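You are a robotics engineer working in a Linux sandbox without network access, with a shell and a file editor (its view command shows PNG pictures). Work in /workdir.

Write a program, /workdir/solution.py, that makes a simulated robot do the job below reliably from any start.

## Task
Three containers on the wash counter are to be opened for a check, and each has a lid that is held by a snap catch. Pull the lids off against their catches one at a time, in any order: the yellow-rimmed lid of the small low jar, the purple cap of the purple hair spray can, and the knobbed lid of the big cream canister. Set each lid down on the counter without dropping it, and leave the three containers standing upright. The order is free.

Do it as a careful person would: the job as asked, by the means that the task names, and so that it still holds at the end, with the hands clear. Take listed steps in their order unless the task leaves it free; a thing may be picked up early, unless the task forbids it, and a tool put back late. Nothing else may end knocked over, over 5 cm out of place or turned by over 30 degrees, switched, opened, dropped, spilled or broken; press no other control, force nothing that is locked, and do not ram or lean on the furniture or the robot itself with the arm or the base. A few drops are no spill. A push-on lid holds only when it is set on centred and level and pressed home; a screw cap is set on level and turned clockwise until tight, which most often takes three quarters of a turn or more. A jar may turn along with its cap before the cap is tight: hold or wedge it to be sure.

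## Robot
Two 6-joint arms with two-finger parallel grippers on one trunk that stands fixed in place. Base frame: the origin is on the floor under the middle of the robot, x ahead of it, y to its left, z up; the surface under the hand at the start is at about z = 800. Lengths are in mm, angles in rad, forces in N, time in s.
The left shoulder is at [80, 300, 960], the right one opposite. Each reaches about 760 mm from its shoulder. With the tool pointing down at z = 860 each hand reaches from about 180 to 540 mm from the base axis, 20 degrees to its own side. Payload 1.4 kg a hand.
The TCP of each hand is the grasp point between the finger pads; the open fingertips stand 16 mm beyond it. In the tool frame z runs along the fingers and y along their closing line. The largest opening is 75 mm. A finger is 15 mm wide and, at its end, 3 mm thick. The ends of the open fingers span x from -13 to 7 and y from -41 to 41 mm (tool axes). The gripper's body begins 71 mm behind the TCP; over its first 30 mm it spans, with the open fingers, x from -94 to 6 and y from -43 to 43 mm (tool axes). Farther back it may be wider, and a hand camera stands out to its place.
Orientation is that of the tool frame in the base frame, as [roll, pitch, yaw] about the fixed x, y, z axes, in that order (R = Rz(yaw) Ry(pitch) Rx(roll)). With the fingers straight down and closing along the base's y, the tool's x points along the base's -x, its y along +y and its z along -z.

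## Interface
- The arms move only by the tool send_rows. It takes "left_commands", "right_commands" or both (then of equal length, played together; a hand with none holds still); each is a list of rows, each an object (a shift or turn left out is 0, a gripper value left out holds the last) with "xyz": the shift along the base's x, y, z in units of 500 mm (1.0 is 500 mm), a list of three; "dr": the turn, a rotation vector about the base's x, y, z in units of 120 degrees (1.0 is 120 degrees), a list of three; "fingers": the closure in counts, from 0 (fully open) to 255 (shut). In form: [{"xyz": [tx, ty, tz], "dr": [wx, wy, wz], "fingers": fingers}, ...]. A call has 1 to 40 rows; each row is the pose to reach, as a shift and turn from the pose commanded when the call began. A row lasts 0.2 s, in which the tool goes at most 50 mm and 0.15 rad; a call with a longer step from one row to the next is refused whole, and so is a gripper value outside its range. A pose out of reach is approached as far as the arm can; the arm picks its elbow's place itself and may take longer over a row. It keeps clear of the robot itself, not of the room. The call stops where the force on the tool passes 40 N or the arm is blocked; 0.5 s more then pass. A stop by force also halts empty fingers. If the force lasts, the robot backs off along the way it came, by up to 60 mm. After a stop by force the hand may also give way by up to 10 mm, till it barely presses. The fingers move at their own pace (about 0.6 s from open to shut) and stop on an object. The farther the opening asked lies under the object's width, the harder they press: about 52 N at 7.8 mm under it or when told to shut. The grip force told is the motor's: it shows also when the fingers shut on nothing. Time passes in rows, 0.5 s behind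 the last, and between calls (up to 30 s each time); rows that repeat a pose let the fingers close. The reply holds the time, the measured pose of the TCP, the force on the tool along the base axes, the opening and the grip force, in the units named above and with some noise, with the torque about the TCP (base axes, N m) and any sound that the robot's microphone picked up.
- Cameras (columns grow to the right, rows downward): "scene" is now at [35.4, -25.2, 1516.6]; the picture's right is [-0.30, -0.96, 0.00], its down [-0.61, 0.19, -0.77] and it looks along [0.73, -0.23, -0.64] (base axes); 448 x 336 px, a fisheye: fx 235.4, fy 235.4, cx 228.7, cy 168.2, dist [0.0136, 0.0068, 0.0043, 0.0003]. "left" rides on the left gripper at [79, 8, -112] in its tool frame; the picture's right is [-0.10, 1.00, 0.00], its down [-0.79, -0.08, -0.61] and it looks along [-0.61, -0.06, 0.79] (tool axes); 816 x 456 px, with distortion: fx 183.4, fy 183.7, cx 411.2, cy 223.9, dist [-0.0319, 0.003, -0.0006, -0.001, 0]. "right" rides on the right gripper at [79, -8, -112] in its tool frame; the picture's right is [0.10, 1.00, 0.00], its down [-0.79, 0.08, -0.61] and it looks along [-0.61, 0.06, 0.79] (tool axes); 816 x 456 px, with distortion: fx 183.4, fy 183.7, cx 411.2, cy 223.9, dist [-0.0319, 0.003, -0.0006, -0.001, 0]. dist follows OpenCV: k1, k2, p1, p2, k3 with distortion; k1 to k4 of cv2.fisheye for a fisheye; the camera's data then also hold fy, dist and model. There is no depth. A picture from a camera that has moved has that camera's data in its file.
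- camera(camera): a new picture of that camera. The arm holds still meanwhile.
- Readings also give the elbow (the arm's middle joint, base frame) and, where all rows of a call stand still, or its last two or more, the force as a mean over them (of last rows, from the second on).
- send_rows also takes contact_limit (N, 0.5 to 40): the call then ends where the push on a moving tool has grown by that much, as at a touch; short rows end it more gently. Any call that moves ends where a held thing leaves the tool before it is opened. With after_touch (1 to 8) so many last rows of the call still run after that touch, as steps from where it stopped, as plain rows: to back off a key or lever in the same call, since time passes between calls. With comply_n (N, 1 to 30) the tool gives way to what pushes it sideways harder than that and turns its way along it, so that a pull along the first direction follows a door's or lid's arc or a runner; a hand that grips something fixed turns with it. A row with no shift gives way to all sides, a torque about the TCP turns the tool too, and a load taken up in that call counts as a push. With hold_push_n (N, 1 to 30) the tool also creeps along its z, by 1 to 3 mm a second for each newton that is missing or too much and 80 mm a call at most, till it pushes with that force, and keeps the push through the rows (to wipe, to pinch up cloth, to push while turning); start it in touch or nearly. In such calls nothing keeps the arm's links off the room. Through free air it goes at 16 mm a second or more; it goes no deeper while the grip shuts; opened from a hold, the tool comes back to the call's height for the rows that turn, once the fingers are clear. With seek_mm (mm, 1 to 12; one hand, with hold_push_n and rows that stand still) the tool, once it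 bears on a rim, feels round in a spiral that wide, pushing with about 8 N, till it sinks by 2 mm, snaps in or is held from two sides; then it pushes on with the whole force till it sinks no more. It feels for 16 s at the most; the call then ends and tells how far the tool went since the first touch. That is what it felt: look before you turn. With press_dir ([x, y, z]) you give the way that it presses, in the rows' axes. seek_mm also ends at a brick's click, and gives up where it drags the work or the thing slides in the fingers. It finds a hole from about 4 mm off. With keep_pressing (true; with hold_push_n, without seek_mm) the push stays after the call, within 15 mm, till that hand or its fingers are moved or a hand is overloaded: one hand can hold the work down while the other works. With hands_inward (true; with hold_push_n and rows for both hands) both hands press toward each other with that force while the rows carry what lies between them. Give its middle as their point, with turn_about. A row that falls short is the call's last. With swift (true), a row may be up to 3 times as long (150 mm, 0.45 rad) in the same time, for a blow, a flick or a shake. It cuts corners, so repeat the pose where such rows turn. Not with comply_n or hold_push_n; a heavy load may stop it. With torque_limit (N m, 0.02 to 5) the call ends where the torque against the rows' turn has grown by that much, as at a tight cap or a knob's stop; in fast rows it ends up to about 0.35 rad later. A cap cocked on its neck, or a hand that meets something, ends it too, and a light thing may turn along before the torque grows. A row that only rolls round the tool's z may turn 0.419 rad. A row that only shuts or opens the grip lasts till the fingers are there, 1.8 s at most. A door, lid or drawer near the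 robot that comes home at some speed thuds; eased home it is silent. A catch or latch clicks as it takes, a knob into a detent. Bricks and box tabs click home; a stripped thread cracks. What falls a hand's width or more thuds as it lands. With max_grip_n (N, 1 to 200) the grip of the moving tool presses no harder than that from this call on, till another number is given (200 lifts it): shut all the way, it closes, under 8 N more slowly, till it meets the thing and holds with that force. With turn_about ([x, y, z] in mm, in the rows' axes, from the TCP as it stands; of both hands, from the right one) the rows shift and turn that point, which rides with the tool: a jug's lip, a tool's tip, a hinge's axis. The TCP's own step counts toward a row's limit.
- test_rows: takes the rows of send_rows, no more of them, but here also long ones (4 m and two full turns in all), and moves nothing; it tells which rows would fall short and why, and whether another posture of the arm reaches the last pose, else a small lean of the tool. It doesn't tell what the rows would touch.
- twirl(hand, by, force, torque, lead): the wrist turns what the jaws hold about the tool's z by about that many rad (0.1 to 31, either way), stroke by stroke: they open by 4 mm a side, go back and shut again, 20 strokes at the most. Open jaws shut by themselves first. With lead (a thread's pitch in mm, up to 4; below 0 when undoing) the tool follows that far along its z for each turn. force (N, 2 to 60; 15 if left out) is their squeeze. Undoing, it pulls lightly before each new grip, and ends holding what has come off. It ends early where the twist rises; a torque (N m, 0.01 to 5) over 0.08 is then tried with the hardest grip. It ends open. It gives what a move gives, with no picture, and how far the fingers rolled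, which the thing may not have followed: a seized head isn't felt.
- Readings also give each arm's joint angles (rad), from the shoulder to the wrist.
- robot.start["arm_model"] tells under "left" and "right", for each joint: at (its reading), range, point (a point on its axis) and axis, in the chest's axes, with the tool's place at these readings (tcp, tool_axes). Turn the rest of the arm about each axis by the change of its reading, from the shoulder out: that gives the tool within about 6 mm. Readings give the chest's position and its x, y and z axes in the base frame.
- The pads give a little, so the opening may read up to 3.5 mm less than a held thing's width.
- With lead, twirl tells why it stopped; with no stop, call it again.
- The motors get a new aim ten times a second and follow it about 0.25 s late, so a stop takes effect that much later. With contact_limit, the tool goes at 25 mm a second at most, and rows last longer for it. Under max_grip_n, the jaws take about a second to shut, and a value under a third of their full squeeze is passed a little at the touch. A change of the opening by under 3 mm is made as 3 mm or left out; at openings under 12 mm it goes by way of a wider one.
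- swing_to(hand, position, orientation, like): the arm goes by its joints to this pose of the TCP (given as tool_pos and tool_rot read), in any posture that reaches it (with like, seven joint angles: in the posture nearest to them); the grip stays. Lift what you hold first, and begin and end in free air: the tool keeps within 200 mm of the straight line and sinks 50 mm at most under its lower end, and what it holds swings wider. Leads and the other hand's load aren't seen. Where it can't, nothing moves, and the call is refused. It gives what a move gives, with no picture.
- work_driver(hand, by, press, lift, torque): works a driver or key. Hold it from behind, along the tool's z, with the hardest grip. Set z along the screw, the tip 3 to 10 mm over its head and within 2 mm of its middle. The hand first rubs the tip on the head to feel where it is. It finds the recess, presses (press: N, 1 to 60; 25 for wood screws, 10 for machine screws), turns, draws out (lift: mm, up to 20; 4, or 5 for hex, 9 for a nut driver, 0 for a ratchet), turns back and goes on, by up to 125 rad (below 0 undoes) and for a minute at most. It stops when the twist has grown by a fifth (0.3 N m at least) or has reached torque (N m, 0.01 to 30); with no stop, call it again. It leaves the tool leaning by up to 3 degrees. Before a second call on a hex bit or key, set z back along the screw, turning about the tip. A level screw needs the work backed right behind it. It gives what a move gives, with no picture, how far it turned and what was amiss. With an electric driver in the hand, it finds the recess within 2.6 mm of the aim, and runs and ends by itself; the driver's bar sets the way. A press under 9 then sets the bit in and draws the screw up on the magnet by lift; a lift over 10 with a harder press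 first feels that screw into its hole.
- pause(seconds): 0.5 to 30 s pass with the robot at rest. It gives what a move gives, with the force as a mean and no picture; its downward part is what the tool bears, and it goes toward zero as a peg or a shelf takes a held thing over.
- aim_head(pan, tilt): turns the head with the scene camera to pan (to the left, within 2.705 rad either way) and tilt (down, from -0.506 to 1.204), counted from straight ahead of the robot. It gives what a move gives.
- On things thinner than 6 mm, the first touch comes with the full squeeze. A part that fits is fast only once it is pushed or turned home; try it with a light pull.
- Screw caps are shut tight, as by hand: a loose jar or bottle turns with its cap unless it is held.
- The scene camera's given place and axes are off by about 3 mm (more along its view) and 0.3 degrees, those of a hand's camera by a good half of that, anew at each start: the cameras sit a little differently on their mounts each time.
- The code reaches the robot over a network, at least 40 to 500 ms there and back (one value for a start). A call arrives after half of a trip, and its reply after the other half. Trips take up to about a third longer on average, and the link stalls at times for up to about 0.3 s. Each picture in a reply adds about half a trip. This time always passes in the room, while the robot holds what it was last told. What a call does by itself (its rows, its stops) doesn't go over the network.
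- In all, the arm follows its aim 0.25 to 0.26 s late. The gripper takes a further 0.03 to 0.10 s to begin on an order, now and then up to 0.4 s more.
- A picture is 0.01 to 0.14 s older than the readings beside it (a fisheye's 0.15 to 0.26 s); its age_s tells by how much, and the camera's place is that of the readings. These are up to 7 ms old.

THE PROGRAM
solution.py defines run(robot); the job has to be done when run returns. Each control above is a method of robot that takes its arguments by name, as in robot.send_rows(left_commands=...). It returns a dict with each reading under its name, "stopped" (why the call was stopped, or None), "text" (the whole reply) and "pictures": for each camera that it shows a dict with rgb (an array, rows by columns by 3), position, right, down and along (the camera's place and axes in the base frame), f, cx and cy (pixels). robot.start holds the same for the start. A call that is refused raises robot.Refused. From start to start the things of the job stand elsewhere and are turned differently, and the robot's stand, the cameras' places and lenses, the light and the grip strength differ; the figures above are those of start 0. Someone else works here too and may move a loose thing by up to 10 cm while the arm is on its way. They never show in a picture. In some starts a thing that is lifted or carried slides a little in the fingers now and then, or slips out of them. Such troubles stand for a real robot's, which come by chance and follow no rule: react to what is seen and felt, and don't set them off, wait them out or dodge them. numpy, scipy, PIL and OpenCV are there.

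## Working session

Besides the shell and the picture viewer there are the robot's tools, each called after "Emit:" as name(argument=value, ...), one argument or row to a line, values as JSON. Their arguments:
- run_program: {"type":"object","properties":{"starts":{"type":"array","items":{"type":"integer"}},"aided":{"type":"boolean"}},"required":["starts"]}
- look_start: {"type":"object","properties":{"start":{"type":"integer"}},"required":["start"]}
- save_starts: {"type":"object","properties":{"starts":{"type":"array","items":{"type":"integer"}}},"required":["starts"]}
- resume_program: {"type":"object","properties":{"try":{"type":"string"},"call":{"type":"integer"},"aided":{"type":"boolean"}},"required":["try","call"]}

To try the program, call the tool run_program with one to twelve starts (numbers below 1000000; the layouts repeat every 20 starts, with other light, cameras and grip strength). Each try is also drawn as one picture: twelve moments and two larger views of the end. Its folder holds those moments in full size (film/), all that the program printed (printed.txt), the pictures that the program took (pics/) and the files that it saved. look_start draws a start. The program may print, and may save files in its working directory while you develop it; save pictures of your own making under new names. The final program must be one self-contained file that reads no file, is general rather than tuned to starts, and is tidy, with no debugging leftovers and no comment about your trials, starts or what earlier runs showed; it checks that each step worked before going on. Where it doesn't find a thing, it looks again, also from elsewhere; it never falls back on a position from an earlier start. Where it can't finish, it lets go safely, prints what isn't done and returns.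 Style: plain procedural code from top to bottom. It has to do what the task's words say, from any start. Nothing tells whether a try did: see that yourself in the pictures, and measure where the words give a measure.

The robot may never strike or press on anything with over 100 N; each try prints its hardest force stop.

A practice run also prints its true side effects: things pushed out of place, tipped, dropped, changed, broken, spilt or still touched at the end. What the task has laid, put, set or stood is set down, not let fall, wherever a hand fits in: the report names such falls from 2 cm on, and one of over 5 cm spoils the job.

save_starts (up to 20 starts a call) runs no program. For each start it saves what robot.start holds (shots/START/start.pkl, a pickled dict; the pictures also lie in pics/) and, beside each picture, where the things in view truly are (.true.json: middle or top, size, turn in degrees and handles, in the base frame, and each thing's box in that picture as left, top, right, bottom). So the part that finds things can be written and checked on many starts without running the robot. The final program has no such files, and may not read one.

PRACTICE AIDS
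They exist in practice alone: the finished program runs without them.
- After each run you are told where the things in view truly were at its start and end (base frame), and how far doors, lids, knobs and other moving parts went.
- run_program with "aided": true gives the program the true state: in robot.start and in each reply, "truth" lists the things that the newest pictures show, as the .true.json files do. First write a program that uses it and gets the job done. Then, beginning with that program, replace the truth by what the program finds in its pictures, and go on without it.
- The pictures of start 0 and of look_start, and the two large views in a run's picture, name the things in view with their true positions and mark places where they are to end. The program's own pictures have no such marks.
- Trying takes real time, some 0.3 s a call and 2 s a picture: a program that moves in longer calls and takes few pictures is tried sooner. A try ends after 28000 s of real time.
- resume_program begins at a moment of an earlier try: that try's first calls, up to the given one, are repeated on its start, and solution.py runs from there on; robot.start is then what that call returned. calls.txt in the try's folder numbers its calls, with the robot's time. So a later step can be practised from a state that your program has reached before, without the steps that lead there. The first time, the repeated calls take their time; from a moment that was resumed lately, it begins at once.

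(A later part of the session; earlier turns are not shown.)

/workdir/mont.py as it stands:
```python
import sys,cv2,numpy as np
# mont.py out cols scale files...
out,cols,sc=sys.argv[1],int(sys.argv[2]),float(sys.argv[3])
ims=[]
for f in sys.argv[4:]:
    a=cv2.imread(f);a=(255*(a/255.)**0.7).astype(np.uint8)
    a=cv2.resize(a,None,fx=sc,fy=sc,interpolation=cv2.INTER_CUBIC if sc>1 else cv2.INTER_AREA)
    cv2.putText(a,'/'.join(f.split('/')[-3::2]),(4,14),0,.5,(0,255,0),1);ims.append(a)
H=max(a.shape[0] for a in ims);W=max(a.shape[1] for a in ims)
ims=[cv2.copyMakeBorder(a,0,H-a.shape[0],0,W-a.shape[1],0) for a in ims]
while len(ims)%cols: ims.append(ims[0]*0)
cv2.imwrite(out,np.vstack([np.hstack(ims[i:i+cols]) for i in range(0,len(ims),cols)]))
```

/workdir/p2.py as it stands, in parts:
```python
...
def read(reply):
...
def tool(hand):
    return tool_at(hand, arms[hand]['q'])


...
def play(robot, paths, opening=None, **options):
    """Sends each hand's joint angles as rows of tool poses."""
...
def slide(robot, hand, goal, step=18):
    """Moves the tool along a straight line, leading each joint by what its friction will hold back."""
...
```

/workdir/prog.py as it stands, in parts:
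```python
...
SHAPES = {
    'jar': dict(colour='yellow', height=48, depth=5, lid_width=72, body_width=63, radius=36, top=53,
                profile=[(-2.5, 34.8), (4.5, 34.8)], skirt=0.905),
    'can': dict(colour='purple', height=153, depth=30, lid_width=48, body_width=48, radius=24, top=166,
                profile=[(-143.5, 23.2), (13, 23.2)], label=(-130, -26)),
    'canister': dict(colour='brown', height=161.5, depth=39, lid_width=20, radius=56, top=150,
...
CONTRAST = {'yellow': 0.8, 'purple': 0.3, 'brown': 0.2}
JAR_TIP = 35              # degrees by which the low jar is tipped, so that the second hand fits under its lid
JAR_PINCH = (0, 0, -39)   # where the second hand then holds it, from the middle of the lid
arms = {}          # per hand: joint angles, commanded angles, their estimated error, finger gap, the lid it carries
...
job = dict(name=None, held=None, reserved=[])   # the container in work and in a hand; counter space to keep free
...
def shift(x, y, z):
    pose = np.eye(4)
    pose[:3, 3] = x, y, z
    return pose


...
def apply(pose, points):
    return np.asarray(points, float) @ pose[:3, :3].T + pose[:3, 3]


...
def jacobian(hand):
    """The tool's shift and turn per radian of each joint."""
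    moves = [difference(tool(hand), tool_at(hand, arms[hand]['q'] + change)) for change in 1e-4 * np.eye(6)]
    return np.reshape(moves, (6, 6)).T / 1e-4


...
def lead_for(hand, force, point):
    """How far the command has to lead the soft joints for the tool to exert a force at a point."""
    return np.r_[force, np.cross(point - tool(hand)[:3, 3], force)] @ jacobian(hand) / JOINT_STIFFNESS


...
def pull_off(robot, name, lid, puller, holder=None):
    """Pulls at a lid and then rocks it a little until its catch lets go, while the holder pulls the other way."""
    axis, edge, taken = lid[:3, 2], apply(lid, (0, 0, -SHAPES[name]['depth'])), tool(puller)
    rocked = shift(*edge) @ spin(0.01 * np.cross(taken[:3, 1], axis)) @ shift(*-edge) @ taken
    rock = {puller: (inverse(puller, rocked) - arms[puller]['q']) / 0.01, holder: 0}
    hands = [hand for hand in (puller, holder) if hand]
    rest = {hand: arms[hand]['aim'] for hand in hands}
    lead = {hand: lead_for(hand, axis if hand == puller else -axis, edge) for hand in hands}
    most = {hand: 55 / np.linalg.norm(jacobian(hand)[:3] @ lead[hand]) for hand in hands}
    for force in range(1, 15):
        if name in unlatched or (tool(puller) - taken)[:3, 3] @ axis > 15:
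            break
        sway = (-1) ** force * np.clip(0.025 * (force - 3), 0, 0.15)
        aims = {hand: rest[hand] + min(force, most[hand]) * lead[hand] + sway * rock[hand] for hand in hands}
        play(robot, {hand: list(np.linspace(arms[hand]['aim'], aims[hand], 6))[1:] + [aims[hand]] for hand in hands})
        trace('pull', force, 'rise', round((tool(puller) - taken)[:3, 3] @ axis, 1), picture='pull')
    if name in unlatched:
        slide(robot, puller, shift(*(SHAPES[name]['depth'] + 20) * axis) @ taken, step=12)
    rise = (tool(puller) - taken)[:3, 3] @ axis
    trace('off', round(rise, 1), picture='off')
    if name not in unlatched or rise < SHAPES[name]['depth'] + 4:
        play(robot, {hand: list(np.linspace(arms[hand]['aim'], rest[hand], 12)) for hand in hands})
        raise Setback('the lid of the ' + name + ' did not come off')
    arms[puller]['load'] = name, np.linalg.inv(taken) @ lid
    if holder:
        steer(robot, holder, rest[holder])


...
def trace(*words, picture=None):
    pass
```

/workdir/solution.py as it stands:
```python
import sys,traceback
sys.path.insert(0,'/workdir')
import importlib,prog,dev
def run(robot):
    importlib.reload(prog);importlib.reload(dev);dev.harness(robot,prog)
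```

```bash
cd /workdir && for r in 036_start271828 036_start414213; do echo $r; grep -n camera runs/$r/calls.txt | cut -d: -f2 | awk '{printf "%s ",$1}'; echo; ls runs/$r/pics | grep png | tr '\n' ' '; echo; done; sed -n 115,146p runs/036_start271828/calls.txt | tr '\n' ';'; echo;  python mont.py a.png 2 0.7 runs/036_start271828/pics/114_right.png runs/036_start271828/pics/116_right.png runs/036_start271828/pics/165_right.png runs/036_start271828/pics/167_right.png
```

```text
036_start271828
2 7 9 10 14 22 23 25 43 73 74 76 77 80 93 94 96 118 120 121 124 138 139 141 149 175 176 178 179 181 186 200 201 202 203 
000_left.png 000_right.png 000_scene.png 002_scene.png 008_scene.png 011_scene.png 012_right.png 016_right.png 027_scene.png 028_left.png 030_left.png 052_scene.png 089_scene.png 090_scene.png 093_scene.png 094_left.png 097_left.png 113_scene.png 114_right.png 116_right.png 142_scene.png 144_scene.png 145_left.png 148_left.png 164_scene.png 165_right.png 167_right.png 176_scene.png 205_scene.png 206_scene.png 208_scene.png 209_right.png 211_right.png 216_scene.png 231_scene.png 232_scene.png 233_scene.png 234_scene.png 
036_start414213
2 7 9 10 13 21 22 24 37 59 60 62 63 65 78 79 81 102 104 105 107 122 123 125 133 159 160 162 163 165 172 185 186 187 188 
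000_left.png 000_right.png 000_scene.png 002_scene.png 008_scene.png 011_scene.png 012_left.png 015_left.png 026_scene.png 027_right.png 029_right.png 046_scene.png 074_scene.png 075_scene.png 078_scene.png 079_left.png 081_left.png 097_scene.png 098_right.png 100_right.png 125_scene.png 127_scene.png 128_left.png 130_left.png 147_scene.png 148_right.png 150_right.png 159_scene.png 188_scene.png 189_scene.png 191_scene.png 192_right.png 194_right.png 201_scene.png 215_scene.png 216_scene.png 217_scene.png 218_scene.png 
115 172.4 s send_rows;116 174.5 s send_rows;117 180.1 s send_rows;118 180.2 s camera;119 186.6 s send_rows;120 186.7 s camera;121 186.8 s camera;122 188.8 s send_rows;123 189.7 s send_rows;124 189.8 s camera;125 191.1 s send_rows;126 192.0 s send_rows;127 193.0 s send_rows;128 194.5 s send_rows;129 195.9 s send_rows;130 197.7 s send_rows;131 199.3 s send_rows;132 200.3 s send_rows;133 201.2 s send_rows;134 202.2 s send_rows;135 203.1 s send_rows;136 204.1 s send_rows;137 209.5 s send_rows;138 209.5 s camera;139 209.7 s camera;140 211.4 s send_rows;141 211.5 s camera;142 213.1 s send_rows;143 214.0 s send_rows;144 215.0 s send_rows;145 216.7 s send_rows;146 218.5 s send_rows;
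```

View /workdir/a.png

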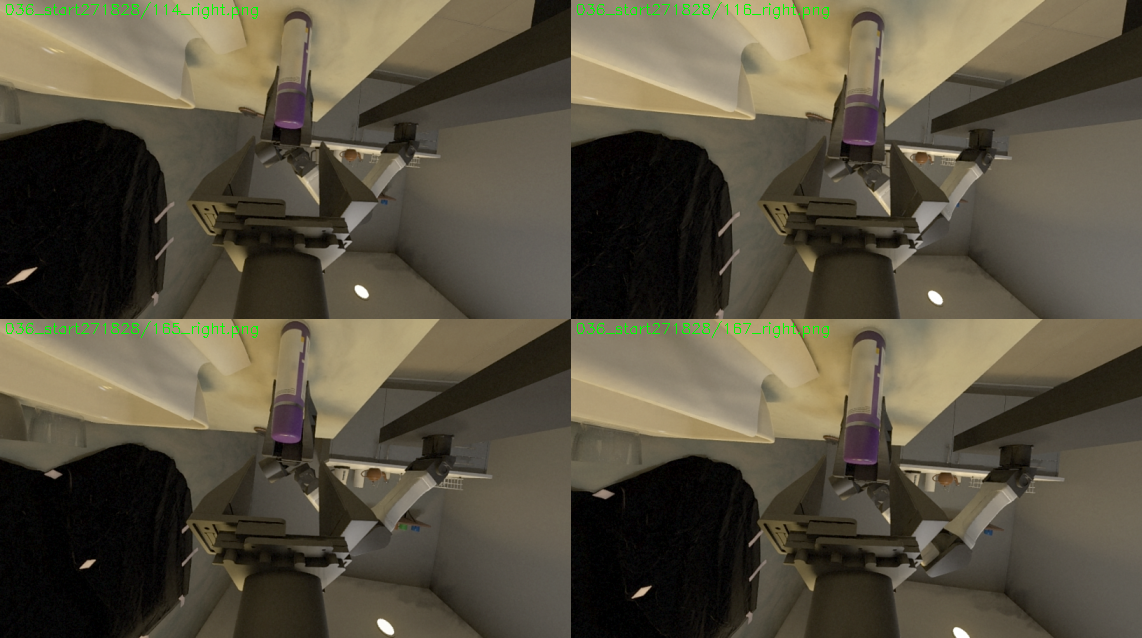

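```bash
cd /workdir && cat > show.py <<'E'
def run(robot):
    print('\n'.join(l for l in robot.start['text'].split('\n') if not any(k in l for k in ('elbow','chest','head pan','torque'))))
    for c in ('left','right'): robot.camera(camera=c)
E
cp show.py solution.py; sed -n 78,92p runs/036_start414213/calls.txt | tr '\n' ';'
```

```text
78 131.5 s camera;79 131.7 s camera;80 133.5 s send_rows;81 133.6 s camera;82 134.9 s send_rows;83 135.9 s send_rows;84 137.5 s send_rows;85 139.7 s send_rows;86 142.8 s send_rows;87 143.8 s send_rows;88 145.3 s send_rows;89 147.3 s send_rows;90 152.6 s send_rows;91 154.0 s send_rows;92 157.4 s send_rows;
```

Emit:
resume_program(
  try="036_start271828",
  call=99,
)

```text
start 271828: the program ran to its end; ended at 145 s after 2 calls; force stops 0; side effects: hair spray is still touched; hair spray/cap is still touched; picture: runs/038_start271828/film.png
truly, at the start (base frame, mm): body butter jar middle [450.0, -50.0, 825.0], turned -90.0 degrees; hair spray can middle [520.0, 67.0, 877.0], turned 150.0 degrees; canister middle [557.0, -192.0, 869.0], turned -91.0 degrees; lid middle [554.0, -190.0, 945.0], turned -91.0 degrees; lid middle [450.0, -50.0, 848.0], turned -90.0 degrees; lid middle [520.0, 67.0, 944.0], turned 150.0 degrees; top left vanity drawer middle [550.0, 410.0, 678.0], slid to 0.0 (shut 0.0, open 465.0); top right vanity drawer middle [550.0, -504.0, 678.0], slid to 0.0 (shut 0.0, open 465.0); towel middle [697.0, -65.0, 841.0], its own corners [[591.0, 117.0, 806.0], [584.0, -242.0, 814.0], [806.0, -245.0, 834.0], [806.0, 120.0, 832.0]], 45% lying open; second left vanity drawer middle [550.0, 410.0, 547.0], slid to 0.0 (shut 0.0, open 465.0); hairbrush middle [676.0, 563.0, 820.0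], turned -42.0 degrees; cleaning cloth middle [785.0, -432.0, 815.0], its own corners [[728.0, -424.0, 822.0], [812.0, -446.0, 834.0], [846.0, -363.0, 804.0], [765.0, -357.0, 813.0]], 41% lying open; second right vanity drawer middle [550.0, -504.0, 547.0], slid to 0.0 (shut 0.0, open 465.0)
truly, at the end (base frame, mm): body butter jar middle [457.0, -58.0, 825.0], turned -106.0 degrees; hair spray can middle [495.0, 66.0, 877.0], turned 140.0 degrees; canister middle [557.0, -192.0, 869.0], turned -91.0 degrees; lid middle [494.0, 66.0, 944.0], turned 140.0 degrees; towel middle [697.0, -65.0, 841.0], its own corners [[591.0, 117.0, 806.0], [584.0, -242.0, 814.0], [806.0, -245.0, 834.0], [806.0, 120.0, 832.0]], 45% lying open; lid middle [554.0, -190.0, 945.0], turned -91.0 degrees; lid middle [395.0, -161.0, 805.0], turned -114.0 degrees; top left vanity drawer middle [550.0, 410.0, 678.0], slid to 0.0 (shut 0.0, open 465.0)
truly, parts that move: top left vanity drawer slides from 0 (shut) to 465 (open) mm: 0 at the start, 0 to 0 on the way, 0 at the end; top right vanity drawer slides from 0 (shut) to 465 (open) mm: 0 at the start, 0 to 0 on the way, 0 at the end; second left vanity drawer slides from 0 (shut) to 465 (open) mm: 0 at the start, 0 to 0 on the way, 0 at the end; second right vanity drawer slides from 0 (shut) to 465 (open) mm: 0 at the start, 0 to 0 on the way, 0 at the end; pop-up plug slides from 0 (shut) to 11 (open) mm: -0 at the start, -0 to -0 on the way, -0 at the end
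t: 145.2
left_tool_pos: [491.5, 75.0, 889.1]
left_tool_rot: [-2.925, 1.36, 1.798]
left_force: [-0.8, -0.2, 2.5]
left_mean force: [-1.05, 0.45, 2.54]
left_finger_gap: 47.3
left_grip_force: 59.8
left_joint angles: [0.162, 0.672, 0.0, 1.742, 0.051, 0.265, -0.831]
right_tool_pos: [494.7, 55.2, 950.4]
right_tool_rot: [3.101, 0.879, -1.625]
right_force: [-6.2, -2.6, 0.1]
right_mean force: [-5.86, -3.37, -0.01]
right_finger_gap: 46.7
right_grip_force: 59.6
right_joint angles: [0.529, 0.831, 0.0, 0.918, 0.843, 0.843, -0.794]
right joints allow a turn about the tool's z of: [2.967, -1.222]
heard: pop
```

Emit:
resume_program(
  try="036_start271828",
  call=100,
)

```text
start 271828: the program ran to its end; ended at 148 s after 2 calls; force stops 0; side effects: hair spray is still touched; hair spray/cap is still touched; picture: runs/039_start271828/film.png
truly, at the start (base frame, mm): body butter jar middle [450.0, -50.0, 825.0], turned -90.0 degrees; hair spray can middle [520.0, 67.0, 877.0], turned 150.0 degrees; canister middle [557.0, -192.0, 869.0], turned -91.0 degrees; lid middle [554.0, -190.0, 945.0], turned -91.0 degrees; lid middle [450.0, -50.0, 848.0], turned -90.0 degrees; lid middle [520.0, 67.0, 944.0], turned 150.0 degrees; top left vanity drawer middle [550.0, 410.0, 678.0], slid to 0.0 (shut 0.0, open 465.0); top right vanity drawer middle [550.0, -504.0, 678.0], slid to 0.0 (shut 0.0, open 465.0); towel middle [697.0, -65.0, 841.0], its own corners [[591.0, 117.0, 806.0], [584.0, -242.0, 814.0], [806.0, -245.0, 834.0], [806.0, 120.0, 832.0]], 45% lying open; second left vanity drawer middle [550.0, 410.0, 547.0], slid to 0.0 (shut 0.0, open 465.0); hairbrush middle [676.0, 563.0, 820.0], turned -42.0 degrees; cleaning cloth middle [785.0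, -432.0, 815.0], its own corners [[728.0, -424.0, 822.0], [812.0, -446.0, 834.0], [846.0, -363.0, 804.0], [765.0, -357.0, 813.0]], 41% lying open; second right vanity drawer middle [550.0, -504.0, 547.0], slid to 0.0 (shut 0.0, open 465.0)
truly, at the end (base frame, mm): body butter jar middle [457.0, -58.0, 825.0], turned -106.0 degrees; hair spray can middle [485.0, 60.0, 888.0], turned 138.0 degrees; canister middle [557.0, -192.0, 869.0], turned -91.0 degrees; lid middle [488.0, 65.0, 954.0], turned 140.0 degrees; lid middle [554.0, -190.0, 945.0], turned -91.0 degrees; towel middle [697.0, -65.0, 841.0], its own corners [[591.0, 117.0, 806.0], [584.0, -242.0, 814.0], [806.0, -245.0, 834.0], [806.0, 120.0, 832.0]], 45% lying open; lid middle [395.0, -161.0, 805.0], turned -114.0 degrees; top left vanity drawer middle [550.0, 410.0, 678.0], slid to 0.0 (shut 0.0, open 465.0)
truly, parts that move: top left vanity drawer slides from 0 (shut) to 465 (open) mm: 0 at the start, 0 to 0 on the way, 0 at the end; top right vanity drawer slides from 0 (shut) to 465 (open) mm: 0 at the start, 0 to 0 on the way, 0 at the end; second left vanity drawer slides from 0 (shut) to 465 (open) mm: 0 at the start, 0 to 0 on the way, 0 at the end; second right vanity drawer slides from 0 (shut) to 465 (open) mm: 0 at the start, 0 to 0 on the way, 0 at the end
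t: 147.3
left_tool_pos: [483.7, 71.0, 898.2]
left_tool_rot: [-2.66, 1.4, 2.021]
left_force: [-0.3, -1.5, 3.6]
left_finger_gap: 47.0
left_grip_force: 59.8
left_joint angles: [0.164, 0.672, 0.0, 1.74, 0.047, 0.197, -0.798]
right_tool_pos: [491.1, 53.3, 963.8]
right_tool_rot: [3.041, 0.808, -1.67]
right_force: [-7.1, -1.7, -9.1]
right_finger_gap: 46.7
right_grip_force: 59.8
right_joint angles: [0.539, 0.942, 0.0, 0.627, 1.107, 0.88, -0.805]
right joints allow a turn about the tool's z of: [0.175, -1.222]
heard: snap
```

```bash
cd /workdir && cp p3.py bak/p3_c6.py && python - <<'E'
s=open('p3.py').read()
a=s[s.index("    for force in range(1, 15):"):s.index("    trace('off'")]
b='''    for force in range(1, 15):
        if name not in unlatched:
            sway = (-1) ** force * np.clip(0.025 * (force - 3), 0, 0.15)
            aims = {hand: rest[hand] + min(force, most[hand]) * lead[hand] + sway * rock[hand] for hand in hands}
            play(robot, {hand: [*np.linspace(arms[hand]['aim'], aims[hand], 6)[1:], aims[hand]] for hand in hands})
            trace('pull', force, 'rise', round((tool(puller) - taken)[:3, 3] @ axis, 1), picture='pull')
        if name in unlatched:
            slide(robot, puller, shift(*(SHAPES[name]['depth'] + 20) * axis) @ taken, step=12)
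            if name in unlatched:   # otherwise the catch has snapped shut again, and the pulling goes on
                break
        elif (tool(puller) - taken)[:3, 3] @ axis > 15:
            break
    rise = (tool(puller) - taken)[:3, 3] @ axis
'''
open('p3.py','w').write(s.replace(a,b))
E
cat p1.py p2.py p3.py > prog.py && python build.py && sed -n '/^def pull_off/,/^def lay_down/p' final.py
cat > show.py <<'E'
def run(robot):
    print('\n'.join(l for l in robot.start['text'].split('\n') if any(k in l for k in ('heard','tool_pos','t:'))))
E
cp show.py solution.py
```

```text
1115 lines
def pull_off(robot, name, lid, puller, holder=None):
    """Pulls at a lid and then rocks it a little until its catch lets go, while the holder pulls the other way."""
    axis, edge, taken = lid[:3, 2], apply(lid, (0, 0, -SHAPES[name]['depth'])), tool(puller)
    rocked = shift(*edge) @ spin(0.01 * np.cross(taken[:3, 1], axis)) @ shift(*-edge) @ taken
    rock = {puller: (inverse(puller, rocked) - arms[puller]['q']) / 0.01, holder: 0}
    hands = [hand for hand in (puller, holder) if hand]
    rest = {hand: arms[hand]['aim'] for hand in hands}
    lead = {hand: lead_for(hand, axis if hand == puller else -axis, edge) for hand in hands}
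    most = {hand: 55 / np.linalg.norm(jacobian(hand)[:3] @ lead[hand]) for hand in hands}
    for force in range(1, 15):
        if name not in unlatched:
            sway = (-1) ** force * np.clip(0.025 * (force - 3), 0, 0.15)
            aims = {hand: rest[hand] + min(force, most[hand]) * lead[hand] + sway * rock[hand] for hand in hands}
            play(robot, {hand: [*np.linspace(arms[hand]['aim'], aims[hand], 6)[1:], aims[hand]] for hand in hands})
        if name in unlatched:
            slide(robot, puller, shift(*(SHAPES[name]['depth'] + 20) * axis) @ taken, step=12)
            if name in unlatched:   # otherwise the catch has snapped shut again, and the pulling goes on
                break
        elif (tool(puller) - taken)[:3, 3] @ axis > 15:
            break
    rise = (tool(puller) - taken)[:3, 3] @ axis
    if name not in unlatched or rise < SHAPES[name]['depth'] + 4:
        play(robot, {hand: list(np.linspace(arms[hand]['aim'], rest[hand], 12)) for hand in hands})
        raise Setback('the lid of the ' + name + ' did not come off')
    arms[puller]['load'] = name, np.linalg.inv(taken) @ lid
    if holder:
        steer(robot, holder, rest[holder])


def lay_down(robot, hand, keep_clear=()):
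```

Emit:
resume_program(
  try="036_start414213",
  call=85,
)

```text
start 414213: the program ran to its end; ended at 140 s after 0 calls; force stops 0; side effects: hair spray was pushed out of place; hair spray is still touched; hair spray/cap is still touched; picture: runs/040_start414213/film.png
truly, at the start (base frame, mm): body butter jar middle [500.0, -50.0, 825.0], turned -90.0 degrees; hair spray can middle [526.0, 202.0, 877.0], turned -59.0 degrees; canister middle [607.0, -192.0, 869.0], turned -91.0 degrees; lid middle [526.0, 202.0, 944.0], turned -59.0 degrees; lid middle [604.0, -190.0, 945.0], turned -91.0 degrees; lid middle [500.0, -50.0, 848.0], turned -90.0 degrees; top left vanity drawer middle [600.0, 410.0, 678.0], slid to 0.0 (shut 0.0, open 465.0); top right vanity drawer middle [600.0, -504.0, 678.0], slid to 0.0 (shut 0.0, open 465.0); second left vanity drawer middle [600.0, 410.0, 547.0], slid to 0.0 (shut 0.0, open 465.0); towel middle [747.0, -65.0, 841.0], its own corners [[641.0, 117.0, 806.0], [634.0, -242.0, 814.0], [856.0, -245.0, 834.0], [856.0, 120.0, 832.0]], 45% lying open; hairbrush middle [726.0, 563.0, 820.0], turned -42.0 degrees; second right vanity drawer middle [600.0, -504.0, 547.0], slid to 0.0 (shut 0.0, open 465.0)
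truly, at the end (base frame, mm): body butter jar middle [502.0, -41.0, 825.0], turned -85.0 degrees; hair spray can middle [510.0, 49.0, 890.0], turned -82.0 degrees; canister middle [607.0, -192.0, 869.0], turned -91.0 degrees; lid middle [513.0, 52.0, 957.0], turned -79.0 degrees; lid middle [430.0, 57.0, 805.0], turned -119.0 degrees; lid middle [604.0, -190.0, 945.0], turned -91.0 degrees; towel middle [747.0, -65.0, 841.0], its own corners [[641.0, 117.0, 806.0], [634.0, -242.0, 814.0], [856.0, -245.0, 834.0], [856.0, 120.0, 832.0]], 45% lying open; top left vanity drawer middle [600.0, 410.0, 678.0], slid to 0.0 (shut 0.0, open 465.0)
truly, parts that move: top left vanity drawer slides from 0 (shut) to 465 (open) mm: 0 at the start, 0 to 0 on the way, 0 at the end; top right vanity drawer slides from 0 (shut) to 465 (open) mm: 0 at the start, 0 to 0 on the way, 0 at the end; second left vanity drawer slides from 0 (shut) to 465 (open) mm: 0 at the start, 0 to 0 on the way, 0 at the end; second right vanity drawer slides from 0 (shut) to 465 (open) mm: 0 at the start, 0 to 0 on the way, 0 at the end
t: 139.7
left_tool_pos: [515.0, 55.4, 894.6]
left_tool_rot: [-2.77, 1.398, 1.911]
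right_tool_pos: [515.2, 44.5, 973.8]
right_tool_rot: [3.058, 0.857, -1.808]
head pan, tilt: [0.002, 0.848]
heard: snap
```

```bash
cd /workdir && cat > solution.py <<'E'
import sys
sys.path.insert(0,'/workdir')
import importlib,prog,numpy as np
def run(robot):
    importlib.reload(prog);P=prog
    P.trace=lambda *a,**k: print(*a,P.unlatched)
    P.job['name']='can';P.read(robot.start);print(P.unlatched)
    lid=P.shift(*P.apply(P.tool('right'),(-1,0,7)))
    P.pull_off(robot,'can',lid,'right','left')
E
```

```text
(no output)
```

Emit:
resume_program(
  try="036_start271828",
  call=99,
)

```text
start 271828: the program crashed; ended at 173 s after 15 calls; force stops 0; side effects: hair spray is still touched; hair spray/cap is still touched; picture: runs/041_start271828/film.png
truly, at the start (base frame, mm): body butter jar middle [450.0, -50.0, 825.0], turned -90.0 degrees; hair spray can middle [520.0, 67.0, 877.0], turned 150.0 degrees; canister middle [557.0, -192.0, 869.0], turned -91.0 degrees; lid middle [554.0, -190.0, 945.0], turned -91.0 degrees; lid middle [450.0, -50.0, 848.0], turned -90.0 degrees; lid middle [520.0, 67.0, 944.0], turned 150.0 degrees; top left vanity drawer middle [550.0, 410.0, 678.0], slid to 0.0 (shut 0.0, open 465.0); top right vanity drawer middle [550.0, -504.0, 678.0], slid to 0.0 (shut 0.0, open 465.0); towel middle [697.0, -65.0, 841.0], its own corners [[591.0, 117.0, 806.0], [584.0, -242.0, 814.0], [806.0, -245.0, 834.0], [806.0, 120.0, 832.0]], 45% lying open; second left vanity drawer middle [550.0, 410.0, 547.0], slid to 0.0 (shut 0.0, open 465.0); hairbrush middle [676.0, 563.0, 820.0], turned -42.0 degrees; cleaning cloth middle [785.0, -432.0, 815.0], its own corners [[728.0, -424.0, 822.0], [812.0, -446.0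, 834.0], [846.0, -363.0, 804.0], [765.0, -357.0, 813.0]], 41% lying open; second right vanity drawer middle [550.0, -504.0, 547.0], slid to 0.0 (shut 0.0, open 465.0)
truly, at the end (base frame, mm): body butter jar middle [457.0, -58.0, 825.0], turned -106.0 degrees; hair spray can middle [491.0, 67.0, 877.0], turned 136.0 degrees; canister middle [557.0, -192.0, 869.0], turned -91.0 degrees; lid middle [492.0, 67.0, 944.0], turned 140.0 degrees; towel middle [697.0, -65.0, 841.0], its own corners [[591.0, 117.0, 806.0], [584.0, -242.0, 814.0], [806.0, -245.0, 834.0], [806.0, 120.0, 832.0]], 45% lying open; lid middle [554.0, -190.0, 945.0], turned -91.0 degrees; lid middle [395.0, -161.0, 805.0], turned -114.0 degrees; top left vanity drawer middle [550.0, 410.0, 678.0], slid to 0.0 (shut 0.0, open 465.0)
truly, parts that move: top left vanity drawer slides from 0 (shut) to 465 (open) mm: 0 at the start, 0 to 0 on the way, 0 at the end; top right vanity drawer slides from 0 (shut) to 465 (open) mm: 0 at the start, 0 to 0 on the way, 0 at the end; second left vanity drawer slides from 0 (shut) to 465 (open) mm: 0 at the start, 0 to 0 on the way, 0 at the end; second right vanity drawer slides from 0 (shut) to 465 (open) mm: 0 at the start, 0 to 0 on the way, 0 at the end
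{'can'}
pull 2 rise 1.7 set()
pull 3 rise 1.6 set()
pull 4 rise 2.1 set()
pull 5 rise 1.8 set()
pull 6 rise 3.1 set()
pull 7 rise 2.9 set()
pull 8 rise 3.8 set()
pull 9 rise 3.3 set()
pull 10 rise 4.0 set()
pull 11 rise 3.0 set()
pull 12 rise 4.5 set()
pull 13 rise 3.0 set()
pull 14 rise 4.3 set()
off 4.3 set()
Traceback (most recent call last):
  File "solution.py", line 9, in run
    P.pull_off(robot,'can',lid,'right','left')
    ~~~~~~~~~~^^^^^^^^^^^^^^^^^^^^^^^^^^^^^^^^
  File "/workdir/prog.py", line 936, in pull_off
    raise Setback('the lid of the ' + name + ' did not come off')
prog.Setback: the lid of the can did not come off
```

Emit:
resume_program(
  try="036_start414213",
  call=84,
)

```text
start 414213: the program ran to its end; ended at 141 s after 2 calls; force stops 0; side effects: hair spray is still touched; hair spray/cap is still touched; picture: runs/042_start414213/film.png
truly, at the start (base frame, mm): body butter jar middle [500.0, -50.0, 825.0], turned -90.0 degrees; hair spray can middle [526.0, 202.0, 877.0], turned -59.0 degrees; canister middle [607.0, -192.0, 869.0], turned -91.0 degrees; lid middle [526.0, 202.0, 944.0], turned -59.0 degrees; lid middle [604.0, -190.0, 945.0], turned -91.0 degrees; lid middle [500.0, -50.0, 848.0], turned -90.0 degrees; top left vanity drawer middle [600.0, 410.0, 678.0], slid to 0.0 (shut 0.0, open 465.0); top right vanity drawer middle [600.0, -504.0, 678.0], slid to 0.0 (shut 0.0, open 465.0); second left vanity drawer middle [600.0, 410.0, 547.0], slid to 0.0 (shut 0.0, open 465.0); towel middle [747.0, -65.0, 841.0], its own corners [[641.0, 117.0, 806.0], [634.0, -242.0, 814.0], [856.0, -245.0, 834.0], [856.0, 120.0, 832.0]], 45% lying open; hairbrush middle [726.0, 563.0, 820.0], turned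 -42.0 degrees; second right vanity drawer middle [600.0, -504.0, 547.0], slid to 0.0 (shut 0.0, open 465.0)
truly, at the end (base frame, mm): body butter jar middle [502.0, -41.0, 825.0], turned -85.0 degrees; hair spray can middle [520.0, 55.0, 877.0], turned -79.0 degrees; canister middle [607.0, -192.0, 869.0], turned -91.0 degrees; lid middle [524.0, 55.0, 991.0], turned -80.0 degrees; lid middle [430.0, 57.0, 805.0], turned -119.0 degrees; lid middle [604.0, -190.0, 945.0], turned -91.0 degrees; towel middle [747.0, -65.0, 841.0], its own corners [[641.0, 117.0, 806.0], [634.0, -242.0, 814.0], [856.0, -245.0, 834.0], [856.0, 120.0, 832.0]], 45% lying open; top left vanity drawer middle [600.0, 410.0, 678.0], slid to 0.0 (shut 0.0, open 465.0)
truly, parts that move: top left vanity drawer slides from 0 (shut) to 465 (open) mm: 0 at the start, 0 to 0 on the way, 0 at the end; top right vanity drawer slides from 0 (shut) to 465 (open) mm: 0 at the start, 0 to 0 on the way, 0 at the end; second left vanity drawer slides from 0 (shut) to 465 (open) mm: 0 at the start, 0 to 0 on the way, 0 at the end; second right vanity drawer slides from 0 (shut) to 465 (open) mm: 0 at the start, 0 to 0 on the way, 0 at the end
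{'can'}
off 46.0 {'can'}
```

```bash
cd /workdir && cat > solution.py <<'E'
import sys
sys.path.insert(0,'/workdir')
import importlib,prog,numpy as np,dev
def run(robot):
    P=prog;exec(open('/workdir/prog.py').read().replace('range(1, 15)','range(1, 31)'),P.__dict__)
    spy=dev.Spy(robot);spy.out=sys.stdout
    def tr(*a,**k):
        r=spy.last
        print(*a,'R',np.array(r['right_tool_pos']),np.degrees(r['right_tool_rot']).round(),np.array(r['right_force']),'L',np.array(r['left_tool_pos']),np.degrees(P.tool('left')[2,:2]).round(),np.array(r['left_force']))
    P.trace=tr
    P.job['name']='can';P.read(robot.start)
    lid=P.shift(*P.apply(P.tool('right'),(-1,0,7)))
    for h in P.SIDE: print(h,55/np.linalg.norm(P.jacobian(h)[:3]@P.lead_for(h,P.UP,lid[:3,3])))
    try: P.pull_off(spy,'can',lid,'right','left')
    except P.Setback as e: print(e)
E
```

```text
(no output)
```

Emit:
resume_program(
  try="036_start271828",
  call=99,
)

```text
start 271828: the program ran to its end; ended at 201 s after 31 calls; force stops 0; side effects: hair spray is still touched; hair spray/cap is still touched; picture: runs/043_start271828/film.png
truly, at the start (base frame, mm): body butter jar middle [450.0, -50.0, 825.0], turned -90.0 degrees; hair spray can middle [520.0, 67.0, 877.0], turned 150.0 degrees; canister middle [557.0, -192.0, 869.0], turned -91.0 degrees; lid middle [554.0, -190.0, 945.0], turned -91.0 degrees; lid middle [450.0, -50.0, 848.0], turned -90.0 degrees; lid middle [520.0, 67.0, 944.0], turned 150.0 degrees; top left vanity drawer middle [550.0, 410.0, 678.0], slid to 0.0 (shut 0.0, open 465.0); top right vanity drawer middle [550.0, -504.0, 678.0], slid to 0.0 (shut 0.0, open 465.0); towel middle [697.0, -65.0, 841.0], its own corners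 [[591.0, 117.0, 806.0], [584.0, -242.0, 814.0], [806.0, -245.0, 834.0], [806.0, 120.0, 832.0]], 45% lying open; second left vanity drawer middle [550.0, 410.0, 547.0], slid to 0.0 (shut 0.0, open 465.0); hairbrush middle [676.0, 563.0, 820.0], turned -42.0 degrees; cleaning cloth middle [785.0, -432.0, 815.0], its own corners [[728.0, -424.0, 822.0], [812.0, -446.0, 834.0], [846.0, -363.0, 804.0], [765.0, -357.0, 813.0]], 41% lying open; second right vanity drawer middle [550.0, -504.0, 547.0], slid to 0.0 (shut 0.0, open 465.0)
truly, at the end (base frame, mm): body butter jar middle [457.0, -58.0, 825.0], turned -106.0 degrees; hair spray can middle [492.0, 67.0, 877.0], turned 135.0 degrees; canister middle [557.0, -192.0, 869.0], turned -91.0 degrees; lid middle [493.0, 67.0, 945.0], turned 141.0 degrees; towel middle [697.0, -65.0, 841.0], its own corners [[591.0, 117.0, 806.0], [584.0, -242.0, 814.0], [806.0, -245.0, 834.0], [806.0, 120.0, 832.0]], 45% lying open; lid middle [554.0, -190.0, 945.0], turned -91.0 degrees; lid middle [395.0, -161.0, 805.0], turned -114.0 degrees; top left vanity drawer middle [550.0, 410.0, 678.0], slid to 0.0 (shut 0.0, open 465.0)
truly, parts that move: top left vanity drawer slides from 0 (shut) to 465 (open) mm: 0 at the start, 0 to 0 on the way, 0 at the end; top right vanity drawer slides from 0 (shut) to 465 (open) mm: 0 at the start, 0 to 0 on the way, 0 at the end; second left vanity drawer slides from 0 (shut) to 465 (open) mm: 0 at the start, 0 to 0 on the way, 0 at the end; second right vanity drawer slides from 0 (shut) to 465 (open) mm: 0 at the start, 0 to 0 on the way, 0 at the end
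4.7] [172.  49. -97.] [-1.1  1.4 -6.4] L [490.   76.7 886.4] [-56.  -6.] [ 1.4 -0.5 10.8]
pull 13 rise 2.7 R [489.1  48.5 953.1] [-173.   52.  -88.] [10.6  1.6 -1.5] L [493.2  69.2 886.3] [-56.   2.] [-2.5  1.3  9.7]
pull 14 rise 4.2 R [500.5  57.8 954.6] [172.  49. -97.] [-2.3  0.9 -7.3] L [489.8  76.8 886.2] [-56.  -6.] [ 1.3 -2.3 11.4]
pull 15 rise 3.1 R [488.2  48.9 953.5] [-173.   52.  -88.] [ 5.8 -0.5 -4.2] L [492.   69.6 886.2] [-56.   2.] [-2.6  2.   9.8]
pull 16 rise 4.1 R [500.5  57.5 954.5] [172.  50. -97.] [-3.5 -0.5 -7.9] L [489.9  76.4 885.9] [-56.  -6.] [ 0.4 -1.  10.7]
pull 17 rise 3.1 R [488.5  48.6 953.5] [-173.   52.  -88.] [ 7.8  1.  -5. ] L [492.3  69.6 885.7] [-56.   2.] [-2.6  0.3  9.8]
pull 18 rise 4.0 R [500.9  57.5 954.4] [172.  50. -97.] [-5.4 -0.8 -7.8] L [489.8  76.9 885.7] [-56.  -6.] [ 1.7 -0.6 12.2]
pull 19 rise 3.1 R [488.9  49.1 953.5] [-173.   52.  -88.] [ 7.9  1.8 -5.1] L [492.5  70.  885.4] [-56.   2.] [-2.1  1.5 10.4]
pull 20 rise 4.1 R [500.5  57.9 954.5] [172.  50. -97.] [-6.  -1.6 -8.3] L [489.7  76.9 885.3] [-56.  -6.] [ 0.9 -0.9 11.2]
pull 21 rise 3.2 R [489.   48.6 953.6] [-173.   52.  -88.] [11.7  2.9 -2.8] L [493.   69.7 885.5] [-56.   2.] [-2.8  0.5 10.2]
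pull 22 rise 4.0 R [500.1  57.8 954.4] [172.  49. -97.] [-2.6 -0.2 -6.5] L [489.6  76.6 885. ] [-56.  -6.] [ 1.4 -1.7 10.6]
pull 23 rise 3.2 R [488.4  48.6 953.6] [-173.   52.  -88.] [12.2  2.4 -2.8] L [492.7  70.  884.8] [-56.   2.] [-2.2  1.4  9.6]
pull 24 rise 4.5 R [500.8  58.  954.9] [172.  50. -97.] [ 4.1  3.3 -5.9] L [490.2  77.2 884.7] [-56.  -6.] [ 1.1 -1.1 10.7]
pull 25 rise 3.5 R [489.5  48.7 953.9] [-173.   52.  -88.] [11.5  2.6 -3.8] L [493.4  70.2 884.6] [-56.   2.] [-1.9  0.7  9.6]
pull 26 rise 4.4 R [501.2  57.4 954.8] [172.  50. -96.] [ 3.2  2.4 -3.6] L [490.6  76.9 884.4] [-56.  -6.] [ 1.7 -1.2 11. ]
pull 27 rise 3.4 R [488.7  48.8 953.8] [-173.   52.  -88.] [12.   2.  -3.7] L [492.7  70.4 884.6] [-56.   2.] [-3.4  2.4  9.7]
pull 28 rise 4.7 R [500.7  58.1 955.1] [172.  50. -97.] [ 7.3  4.7 -3.7] L [489.6  77.4 884.3] [-56.  -6.] [ 1.  -1.8 12. ]
pull 29 rise 3.2 R [489.2  49.1 953.6] [-173.   52.  -88.] [12.1  2.8 -2.8] L [493.4  70.5 884.3] [-56.   2.] [-2.6  1.7  9.8]
pull 30 rise 4.3 R [500.8  57.4 954.7] [172.  50. -97.] [-3.9 -0.3 -7.5] L [490.   77.  884.1] [-56.  -6.] [ 1.5 -1.1 11.6]
off 4.3 R [500.8  57.4 954.7] [172.  50. -97.] [-3.9 -0.3 -7.5] L [490.   77.  884.1] [-56.  -6.] [ 1.5 -1.1 11.6]
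the lid of the can did not come off
```

```bash
cd /workdir && head -16 runs/043_start271828/printed.txt | cut -c1-170; cat > exp.py <<'E'
import sys
sys.path.insert(0,'/workdir')
import importlib,prog,numpy as np,dev
def run(robot):
    P=prog;spy=dev.Spy(robot);spy.out=sys.stdout
    P.job['name']='can';P.read(robot.start)
    lid=P.shift(*P.apply(P.tool('right'),(-1,0,7)));edge=lid[:3,3]-30*P.UP;taken=P.tool('right')
    H=('right','left');rest={h:P.arms[h]['aim'] for h in H}
    lead={h:P.lead_for(h,P.UP*(1 if h=='right' else -1),edge) for h in H}
    def go(aims):
        P.play(spy,{h:[*np.linspace(P.arms[h]['aim'],aims[h],8)[1:],aims[h],aims[h]] for h in H})
    def show(*a):
        r=spy.last
        print(*a,'R',np.array(r['right_tool_pos']),np.array(r['right_force']),r['right_wrist_torque'],'L',np.array(r['left_tool_pos']),np.array(r['left_force']),r['left_wrist_torque'])
    P.slide(spy,'right',P.shift(0,0,50)@taken,step=12);show('slid')
    go(rest);show('rest')
    for f in range(4,41,3):
        go({h:rest[h]+f*lead[h] for h in H});show(f)
        if P.unlatched: break
E
cp exp.py solution.py
```

```text
left 9.610261394658805
right 7.9158783869529055
   # 1 147.4 send_rows ['heard: snap']
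pull 2 rise 1.5 R [492.6  54.  951.9] [177.  50. -94.] [5.9 2.3 2.6] L [488.3  73.6 888.5] [-56.  -3.] [2.3 0.8 4.3]
pull 3 rise 1.8 R [492.6  54.6 952.2] [177.  50. -94.] [-4.  -1.6 -2.3] L [488.4  74.  888.1] [-56.  -3.] [-1.5 -0.2  5.3]
pull 4 rise 2.0 R [493.9  54.5 952.4] [177.  50. -94.] [-6.  -3.2 -5.8] L [489.3  74.  887.8] [-56.  -3.] [-1.6 -0.3  5.5]
pull 5 rise 1.7 R [491.   54.3 952.1] [179.  51. -93.] [ 7.6  2.4 -1.7] L [489.2  73.8 887.1] [-56.  -2.] [-2.5  0.5  7.6]
pull 6 rise 3.0 R [497.4  55.9 953.4] [175.  50. -95.] [-10.3  -3.5  -6.9] L [489.8  75.5 887.3] [-56.  -4.] [ 0.1 -0.6  7.9]
pull 7 rise 2.7 R [489.9  52.4 953.1] [-178.   52.  -91.] [12.8  3.2 -2. ] L [490.4  72.6 887.1] [-56.  -0.] [-2.2  0.8  6.8]
pull 8 rise 3.8 R [499.7  57.7 954.2] [173.  50. -96.] [-8.4 -2.1 -9.1] L [490.1  76.2 887.2] [-56.  -5.] [ 0.9 -0.9  9.2]
pull 9 rise 3.3 R [488.9  48.8 953.7] [-173.   52.  -88.] [11.8  3.  -2.6] L [493.3  69.7 886.9] [-56.   2.] [-4.5  1.2  8.4]
pull 10 rise 3.6 R [500.9  57.2 954. ] [172.  49. -97.] [-15.8  -6.2 -11. ] L [490.3  76.3 886.7] [-56.  -6.] [ 4.9  1.  10.6]
pull 11 rise 3.0 R [488.7  48.5 953.4] [-173.   52.  -88.] [ 7.9  0.6 -5.5] L [492.4  69.6 886.5] [-56.   2.] [-2.5  1.1  9.4]
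pull 12 rise 4.3 R [500.9  57.7 954.7] [172.  49. -97.] [-1.1  1.4 -6.4] L [490.   76.7 886.4] [-56.  -6.] [ 1.4 -0.5 10.8]
pull 13 rise 2.7 R [489.1  48.5 953.1] [-173.   52.  -88.] [10.6  1.6 -1.5] L [493.2  69.2 886.3] [-56.   2.] [-2.5  1.3  9.7]
pull 14 rise 4.2 R [500.5  57.8 954.6] [172.  49. -97.] [-2.3  0.9 -7.3] L [489.8  76.8 886.2] [-56.  -6.] [ 1.3 -2.3 11.4]
```

Emit:
resume_program(
  try="036_start271828",
  call=99,
)

```text
start 271828: the program ran to its end; ended at 159 s after 6 calls; force stops 0; side effects: hair spray is still touched; hair spray/cap is still touched; picture: runs/044_start271828/film.png
truly, at the start (base frame, mm): body butter jar middle [450.0, -50.0, 825.0], turned -90.0 degrees; hair spray can middle [520.0, 67.0, 877.0], turned 150.0 degrees; canister middle [557.0, -192.0, 869.0], turned -91.0 degrees; lid middle [554.0, -190.0, 945.0], turned -91.0 degrees; lid middle [450.0, -50.0, 848.0], turned -90.0 degrees; lid middle [520.0, 67.0, 944.0], turned 150.0 degrees; top left vanity drawer middle [550.0, 410.0, 678.0], slid to 0.0 (shut 0.0, open 465.0); top right vanity drawer middle [550.0, -504.0, 678.0], slid to 0.0 (shut 0.0, open 465.0); towel middle [697.0, -65.0, 841.0], its own corners [[591.0, 117.0, 806.0], [584.0, -242.0, 814.0], [806.0, -245.0, 834.0], [806.0, 120.0, 832.0]], 45% lying open; second left vanity drawer middle [550.0, 410.0, 547.0], slid to 0.0 (shut 0.0, open 465.0); hairbrush middle [676.0, 563.0, 820.0], turned -42.0 degrees; cleaning cloth middle [785.0, -432.0, 815.0], its own corners [[728.0, -424.0, 822.0], [812.0, -446.0, 834.0], [846.0, -363.0, 804.0], [765.0, -357.0, 813.0]], 41% lying open; second right vanity drawer middle [550.0, -504.0, 547.0], slid to 0.0 (shut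 0.0, open 465.0)
truly, at the end (base frame, mm): body butter jar middle [457.0, -58.0, 825.0], turned -106.0 degrees; hair spray can middle [496.0, 66.0, 877.0], turned 139.0 degrees; canister middle [557.0, -192.0, 869.0], turned -91.0 degrees; lid middle [506.0, 89.0, 1023.0], turned 143.0 degrees; towel middle [697.0, -65.0, 841.0], its own corners [[591.0, 117.0, 806.0], [584.0, -242.0, 814.0], [806.0, -245.0, 834.0], [806.0, 120.0, 832.0]], 45% lying open; lid middle [395.0, -161.0, 805.0], turned -114.0 degrees; lid middle [554.0, -190.0, 945.0], turned -91.0 degrees; top left vanity drawer middle [550.0, 410.0, 678.0], slid to 0.0 (shut 0.0, open 465.0)
truly, parts that move: top left vanity drawer slides from 0 (shut) to 465 (open) mm: 0 at the start, 0 to 0 on the way, 0 at the end; top right vanity drawer slides from 0 (shut) to 465 (open) mm: 0 at the start, 0 to 0 on the way, 0 at the end; second left vanity drawer slides from 0 (shut) to 465 (open) mm: 0 at the start, 0 to 0 on the way, 0 at the end; second right vanity drawer slides from 0 (shut) to 465 (open) mm: 0 at the start, 0 to 0 on the way, 0 at the end
   # 1 147.3 send_rows ['heard: snap']
slid R [491.1  53.3 963.4] [-14.3  -4.7 -11.8] [0.12, -0.39, -0.04] L [483.3  71.2 898.4] [-1.1 -0.8  4.5] [0.09, 0.48, 0.12]
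rest R [495.8  55.5 951.6] [7.3 3.7 3.9] [-0.29, 0.15, 0.06] L [491.5  74.8 889.2] [-0.6  0.6  2.8] [0.28, 0.07, -0.02]
4 R [495.6  56.5 952.2] [ 5.2  2.3 -1. ] [-0.2, 0.11, -0.08] L [492.   75.2 887.9] [-0.2 -0.3  5. ] [0.15, -0.04, 0.1]
7 R [496.2  56.3 952.8] [-2.  -0.7 -6.8] [-0.13, -0.04, -0.02] L [492.5  75.6 886.7] [-1.1 -0.7  9.1] [0.1, -0.05, 0.05]
10 R [496.4  56.5 953.7] [-3.9 -1.4 -9.9] [-0.01, 0.03, -0.09] L [492.1  75.4 885.7] [-4.  -0.2 10.4] [-0.12, -0.07, 0.09]
   # 6 159.3 send_rows ['heard: pop']
13 R [ 507.5   77.5 1027.1] [4.8 2.5 3.2] [-0.07, 0.02, -0.09] L [493.1  76.  884.5] [ 0.8 -0.3 14.4] [0.17, 0.02, 0.01]
```

```bash
cd /workdir && python - <<'E'
s=open('p3.py').read()
for a,b in [("most = {hand: 55 / np.linalg.norm","most = {hand: 125 / np.linalg.norm"),
 ("    for force in range(1, 15):\n","    for step, force in enumerate(PULLS):\n"),
 ("sway = (-1) ** force * np.clip(0.025 * (force - 3), 0, 0.15)","sway = -(-1) ** step * np.clip(0.025 * (force - 3), 0, 0.15)")]:
    assert a in s,a
    s=s.replace(a,b)
open('p3.py','w').write(s)
s=open('p1.py').read()
a="JAR_TIP = 35 "
s=s.replace(a,"PULLS = (1, 2, 3, 4, 5, 6, 7, 8, 10, 12, 14, 16, 18, 21)   # N, the steps by which the pull on a lid grows\n"+a)
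open('p1.py','w').write(s)
E
cat p1.py p2.py p3.py > prog.py && python build.py
cat > solution.py <<'E'
import sys
sys.path.insert(0,'/workdir')
import importlib,prog,numpy as np,dev
def run(robot):
    P=prog;spy=dev.Spy(robot);spy.out=sys.stdout
    def tr(*a,**k):
        r=spy.last
        print(*a,'R',np.array(r['right_tool_pos']),np.array(r['right_force']),'L',np.array(r['left_tool_pos']),np.array(r['left_force']))
    P.trace=tr
    P.job['name']='can';P.read(robot.start)
    lid=P.shift(*P.apply(P.tool('right'),(-1,0,7)))
    try: P.pull_off(spy,'can',lid,'right','left')
    except P.Setback as e: print(e)
E
```

```text
1116 lines
```

Emit:
resume_program(
  try="036_start271828",
  call=99,
)

```text
start 271828: the program ran to its end; ended at 168 s after 12 calls; force stops 0; side effects: hair spray is still touched; hair spray/cap is still touched; picture: runs/045_start271828/film.png
truly, at the start (base frame, mm): body butter jar middle [450.0, -50.0, 825.0], turned -90.0 degrees; hair spray can middle [520.0, 67.0, 877.0], turned 150.0 degrees; canister middle [557.0, -192.0, 869.0], turned -91.0 degrees; lid middle [554.0, -190.0, 945.0], turned -91.0 degrees; lid middle [450.0, -50.0, 848.0], turned -90.0 degrees; lid middle [520.0, 67.0, 944.0], turned 150.0 degrees; top left vanity drawer middle [550.0, 410.0, 678.0], slid to 0.0 (shut 0.0, open 465.0); top right vanity drawer middle [550.0, -504.0, 678.0], slid to 0.0 (shut 0.0, open 465.0); towel middle [697.0, -65.0, 841.0], its own corners [[591.0, 117.0, 806.0], [584.0, -242.0, 814.0], [806.0, -245.0, 834.0], [806.0, 120.0, 832.0]], 45% lying open; second left vanity drawer middle [550.0, 410.0, 547.0], slid to 0.0 (shut 0.0, open 465.0); hairbrush middle [676.0, 563.0, 820.0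], turned -42.0 degrees; cleaning cloth middle [785.0, -432.0, 815.0], its own corners [[728.0, -424.0, 822.0], [812.0, -446.0, 834.0], [846.0, -363.0, 804.0], [765.0, -357.0, 813.0]], 41% lying open; second right vanity drawer middle [550.0, -504.0, 547.0], slid to 0.0 (shut 0.0, open 465.0)
truly, at the end (base frame, mm): body butter jar middle [457.0, -58.0, 825.0], turned -106.0 degrees; hair spray can middle [492.0, 66.0, 878.0], turned 137.0 degrees; canister middle [557.0, -192.0, 869.0], turned -91.0 degrees; lid middle [491.0, 65.0, 989.0], turned 140.0 degrees; towel middle [697.0, -65.0, 841.0], its own corners [[591.0, 117.0, 806.0], [584.0, -242.0, 814.0], [806.0, -245.0, 834.0], [806.0, 120.0, 832.0]], 45% lying open; lid middle [554.0, -190.0, 945.0], turned -91.0 degrees; lid middle [395.0, -161.0, 805.0], turned -114.0 degrees; top left vanity drawer middle [550.0, 410.0, 678.0], slid to 0.0 (shut 0.0, open 465.0)
truly, parts that move: top left vanity drawer slides from 0 (shut) to 465 (open) mm: 0 at the start, 0 to 0 on the way, 0 at the end; top right vanity drawer slides from 0 (shut) to 465 (open) mm: 0 at the start, 0 to 0 on the way, 0 at the end; second left vanity drawer slides from 0 (shut) to 465 (open) mm: 0 at the start, 0 to 0 on the way, 0 at the end; second right vanity drawer slides from 0 (shut) to 465 (open) mm: 0 at the start, 0 to 0 on the way, 0 at the end
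   # 1 147.3 send_rows ['heard: snap']
pull 2 rise 1.7 R [492.8  54.6 952.1] [6.5 2.7 2.7] L [488.1  74.1 888.7] [0.1 0.6 4.5]
pull 3 rise 1.9 R [492.8  55.  952.3] [ 1.9  0.  -0.7] L [488.2  74.  888.2] [-1.3  0.6  5.6]
pull 4 rise 2.1 R [494.3  54.4 952.5] [-7.3 -3.6 -6.1] L [489.4  74.1 888. ] [-1.7  0.   6.1]
pull 5 rise 2.1 R [490.7  54.8 952.5] [11.6  4.8 -1.3] L [488.8  73.9 887.1] [-5.4 -0.4  7.6]
pull 6 rise 3.2 R [497.5  56.3 953.6] [-5.8 -2.1 -5.5] L [489.8  75.2 887.5] [1.9 0.5 8. ]
pull 7 rise 2.5 R [489.8  52.6 952.9] [11.9  2.9 -1.9] L [490.4  72.7 887. ] [-2.9  0.5  7.7]
pull 8 rise 4.0 R [499.   57.6 954.4] [-6.5 -1.2 -8.8] L [489.5  75.9 887.2] [-0.4 -1.1  9.3]
pull 10 rise 3.8 R [489.2  49.7 954.2] [12.2  3.5 -4.4] L [493.1  70.2 886.5] [-3.6  1.4  9.5]
   # 10 163.3 send_rows ['heard: pop']
pull 12 rise 77.6 R [ 504.5   72.9 1028. ] [-11.5  -5.9  -3.4] L [489.7  74.8 885.1] [-1.2  0.7 13.6]
off 45.6 R [492.   54.5 996. ] [-8.7 -5.5 -4.4] L [489.8  74.7 885. ] [-1.1 -0.1 13.8]
```

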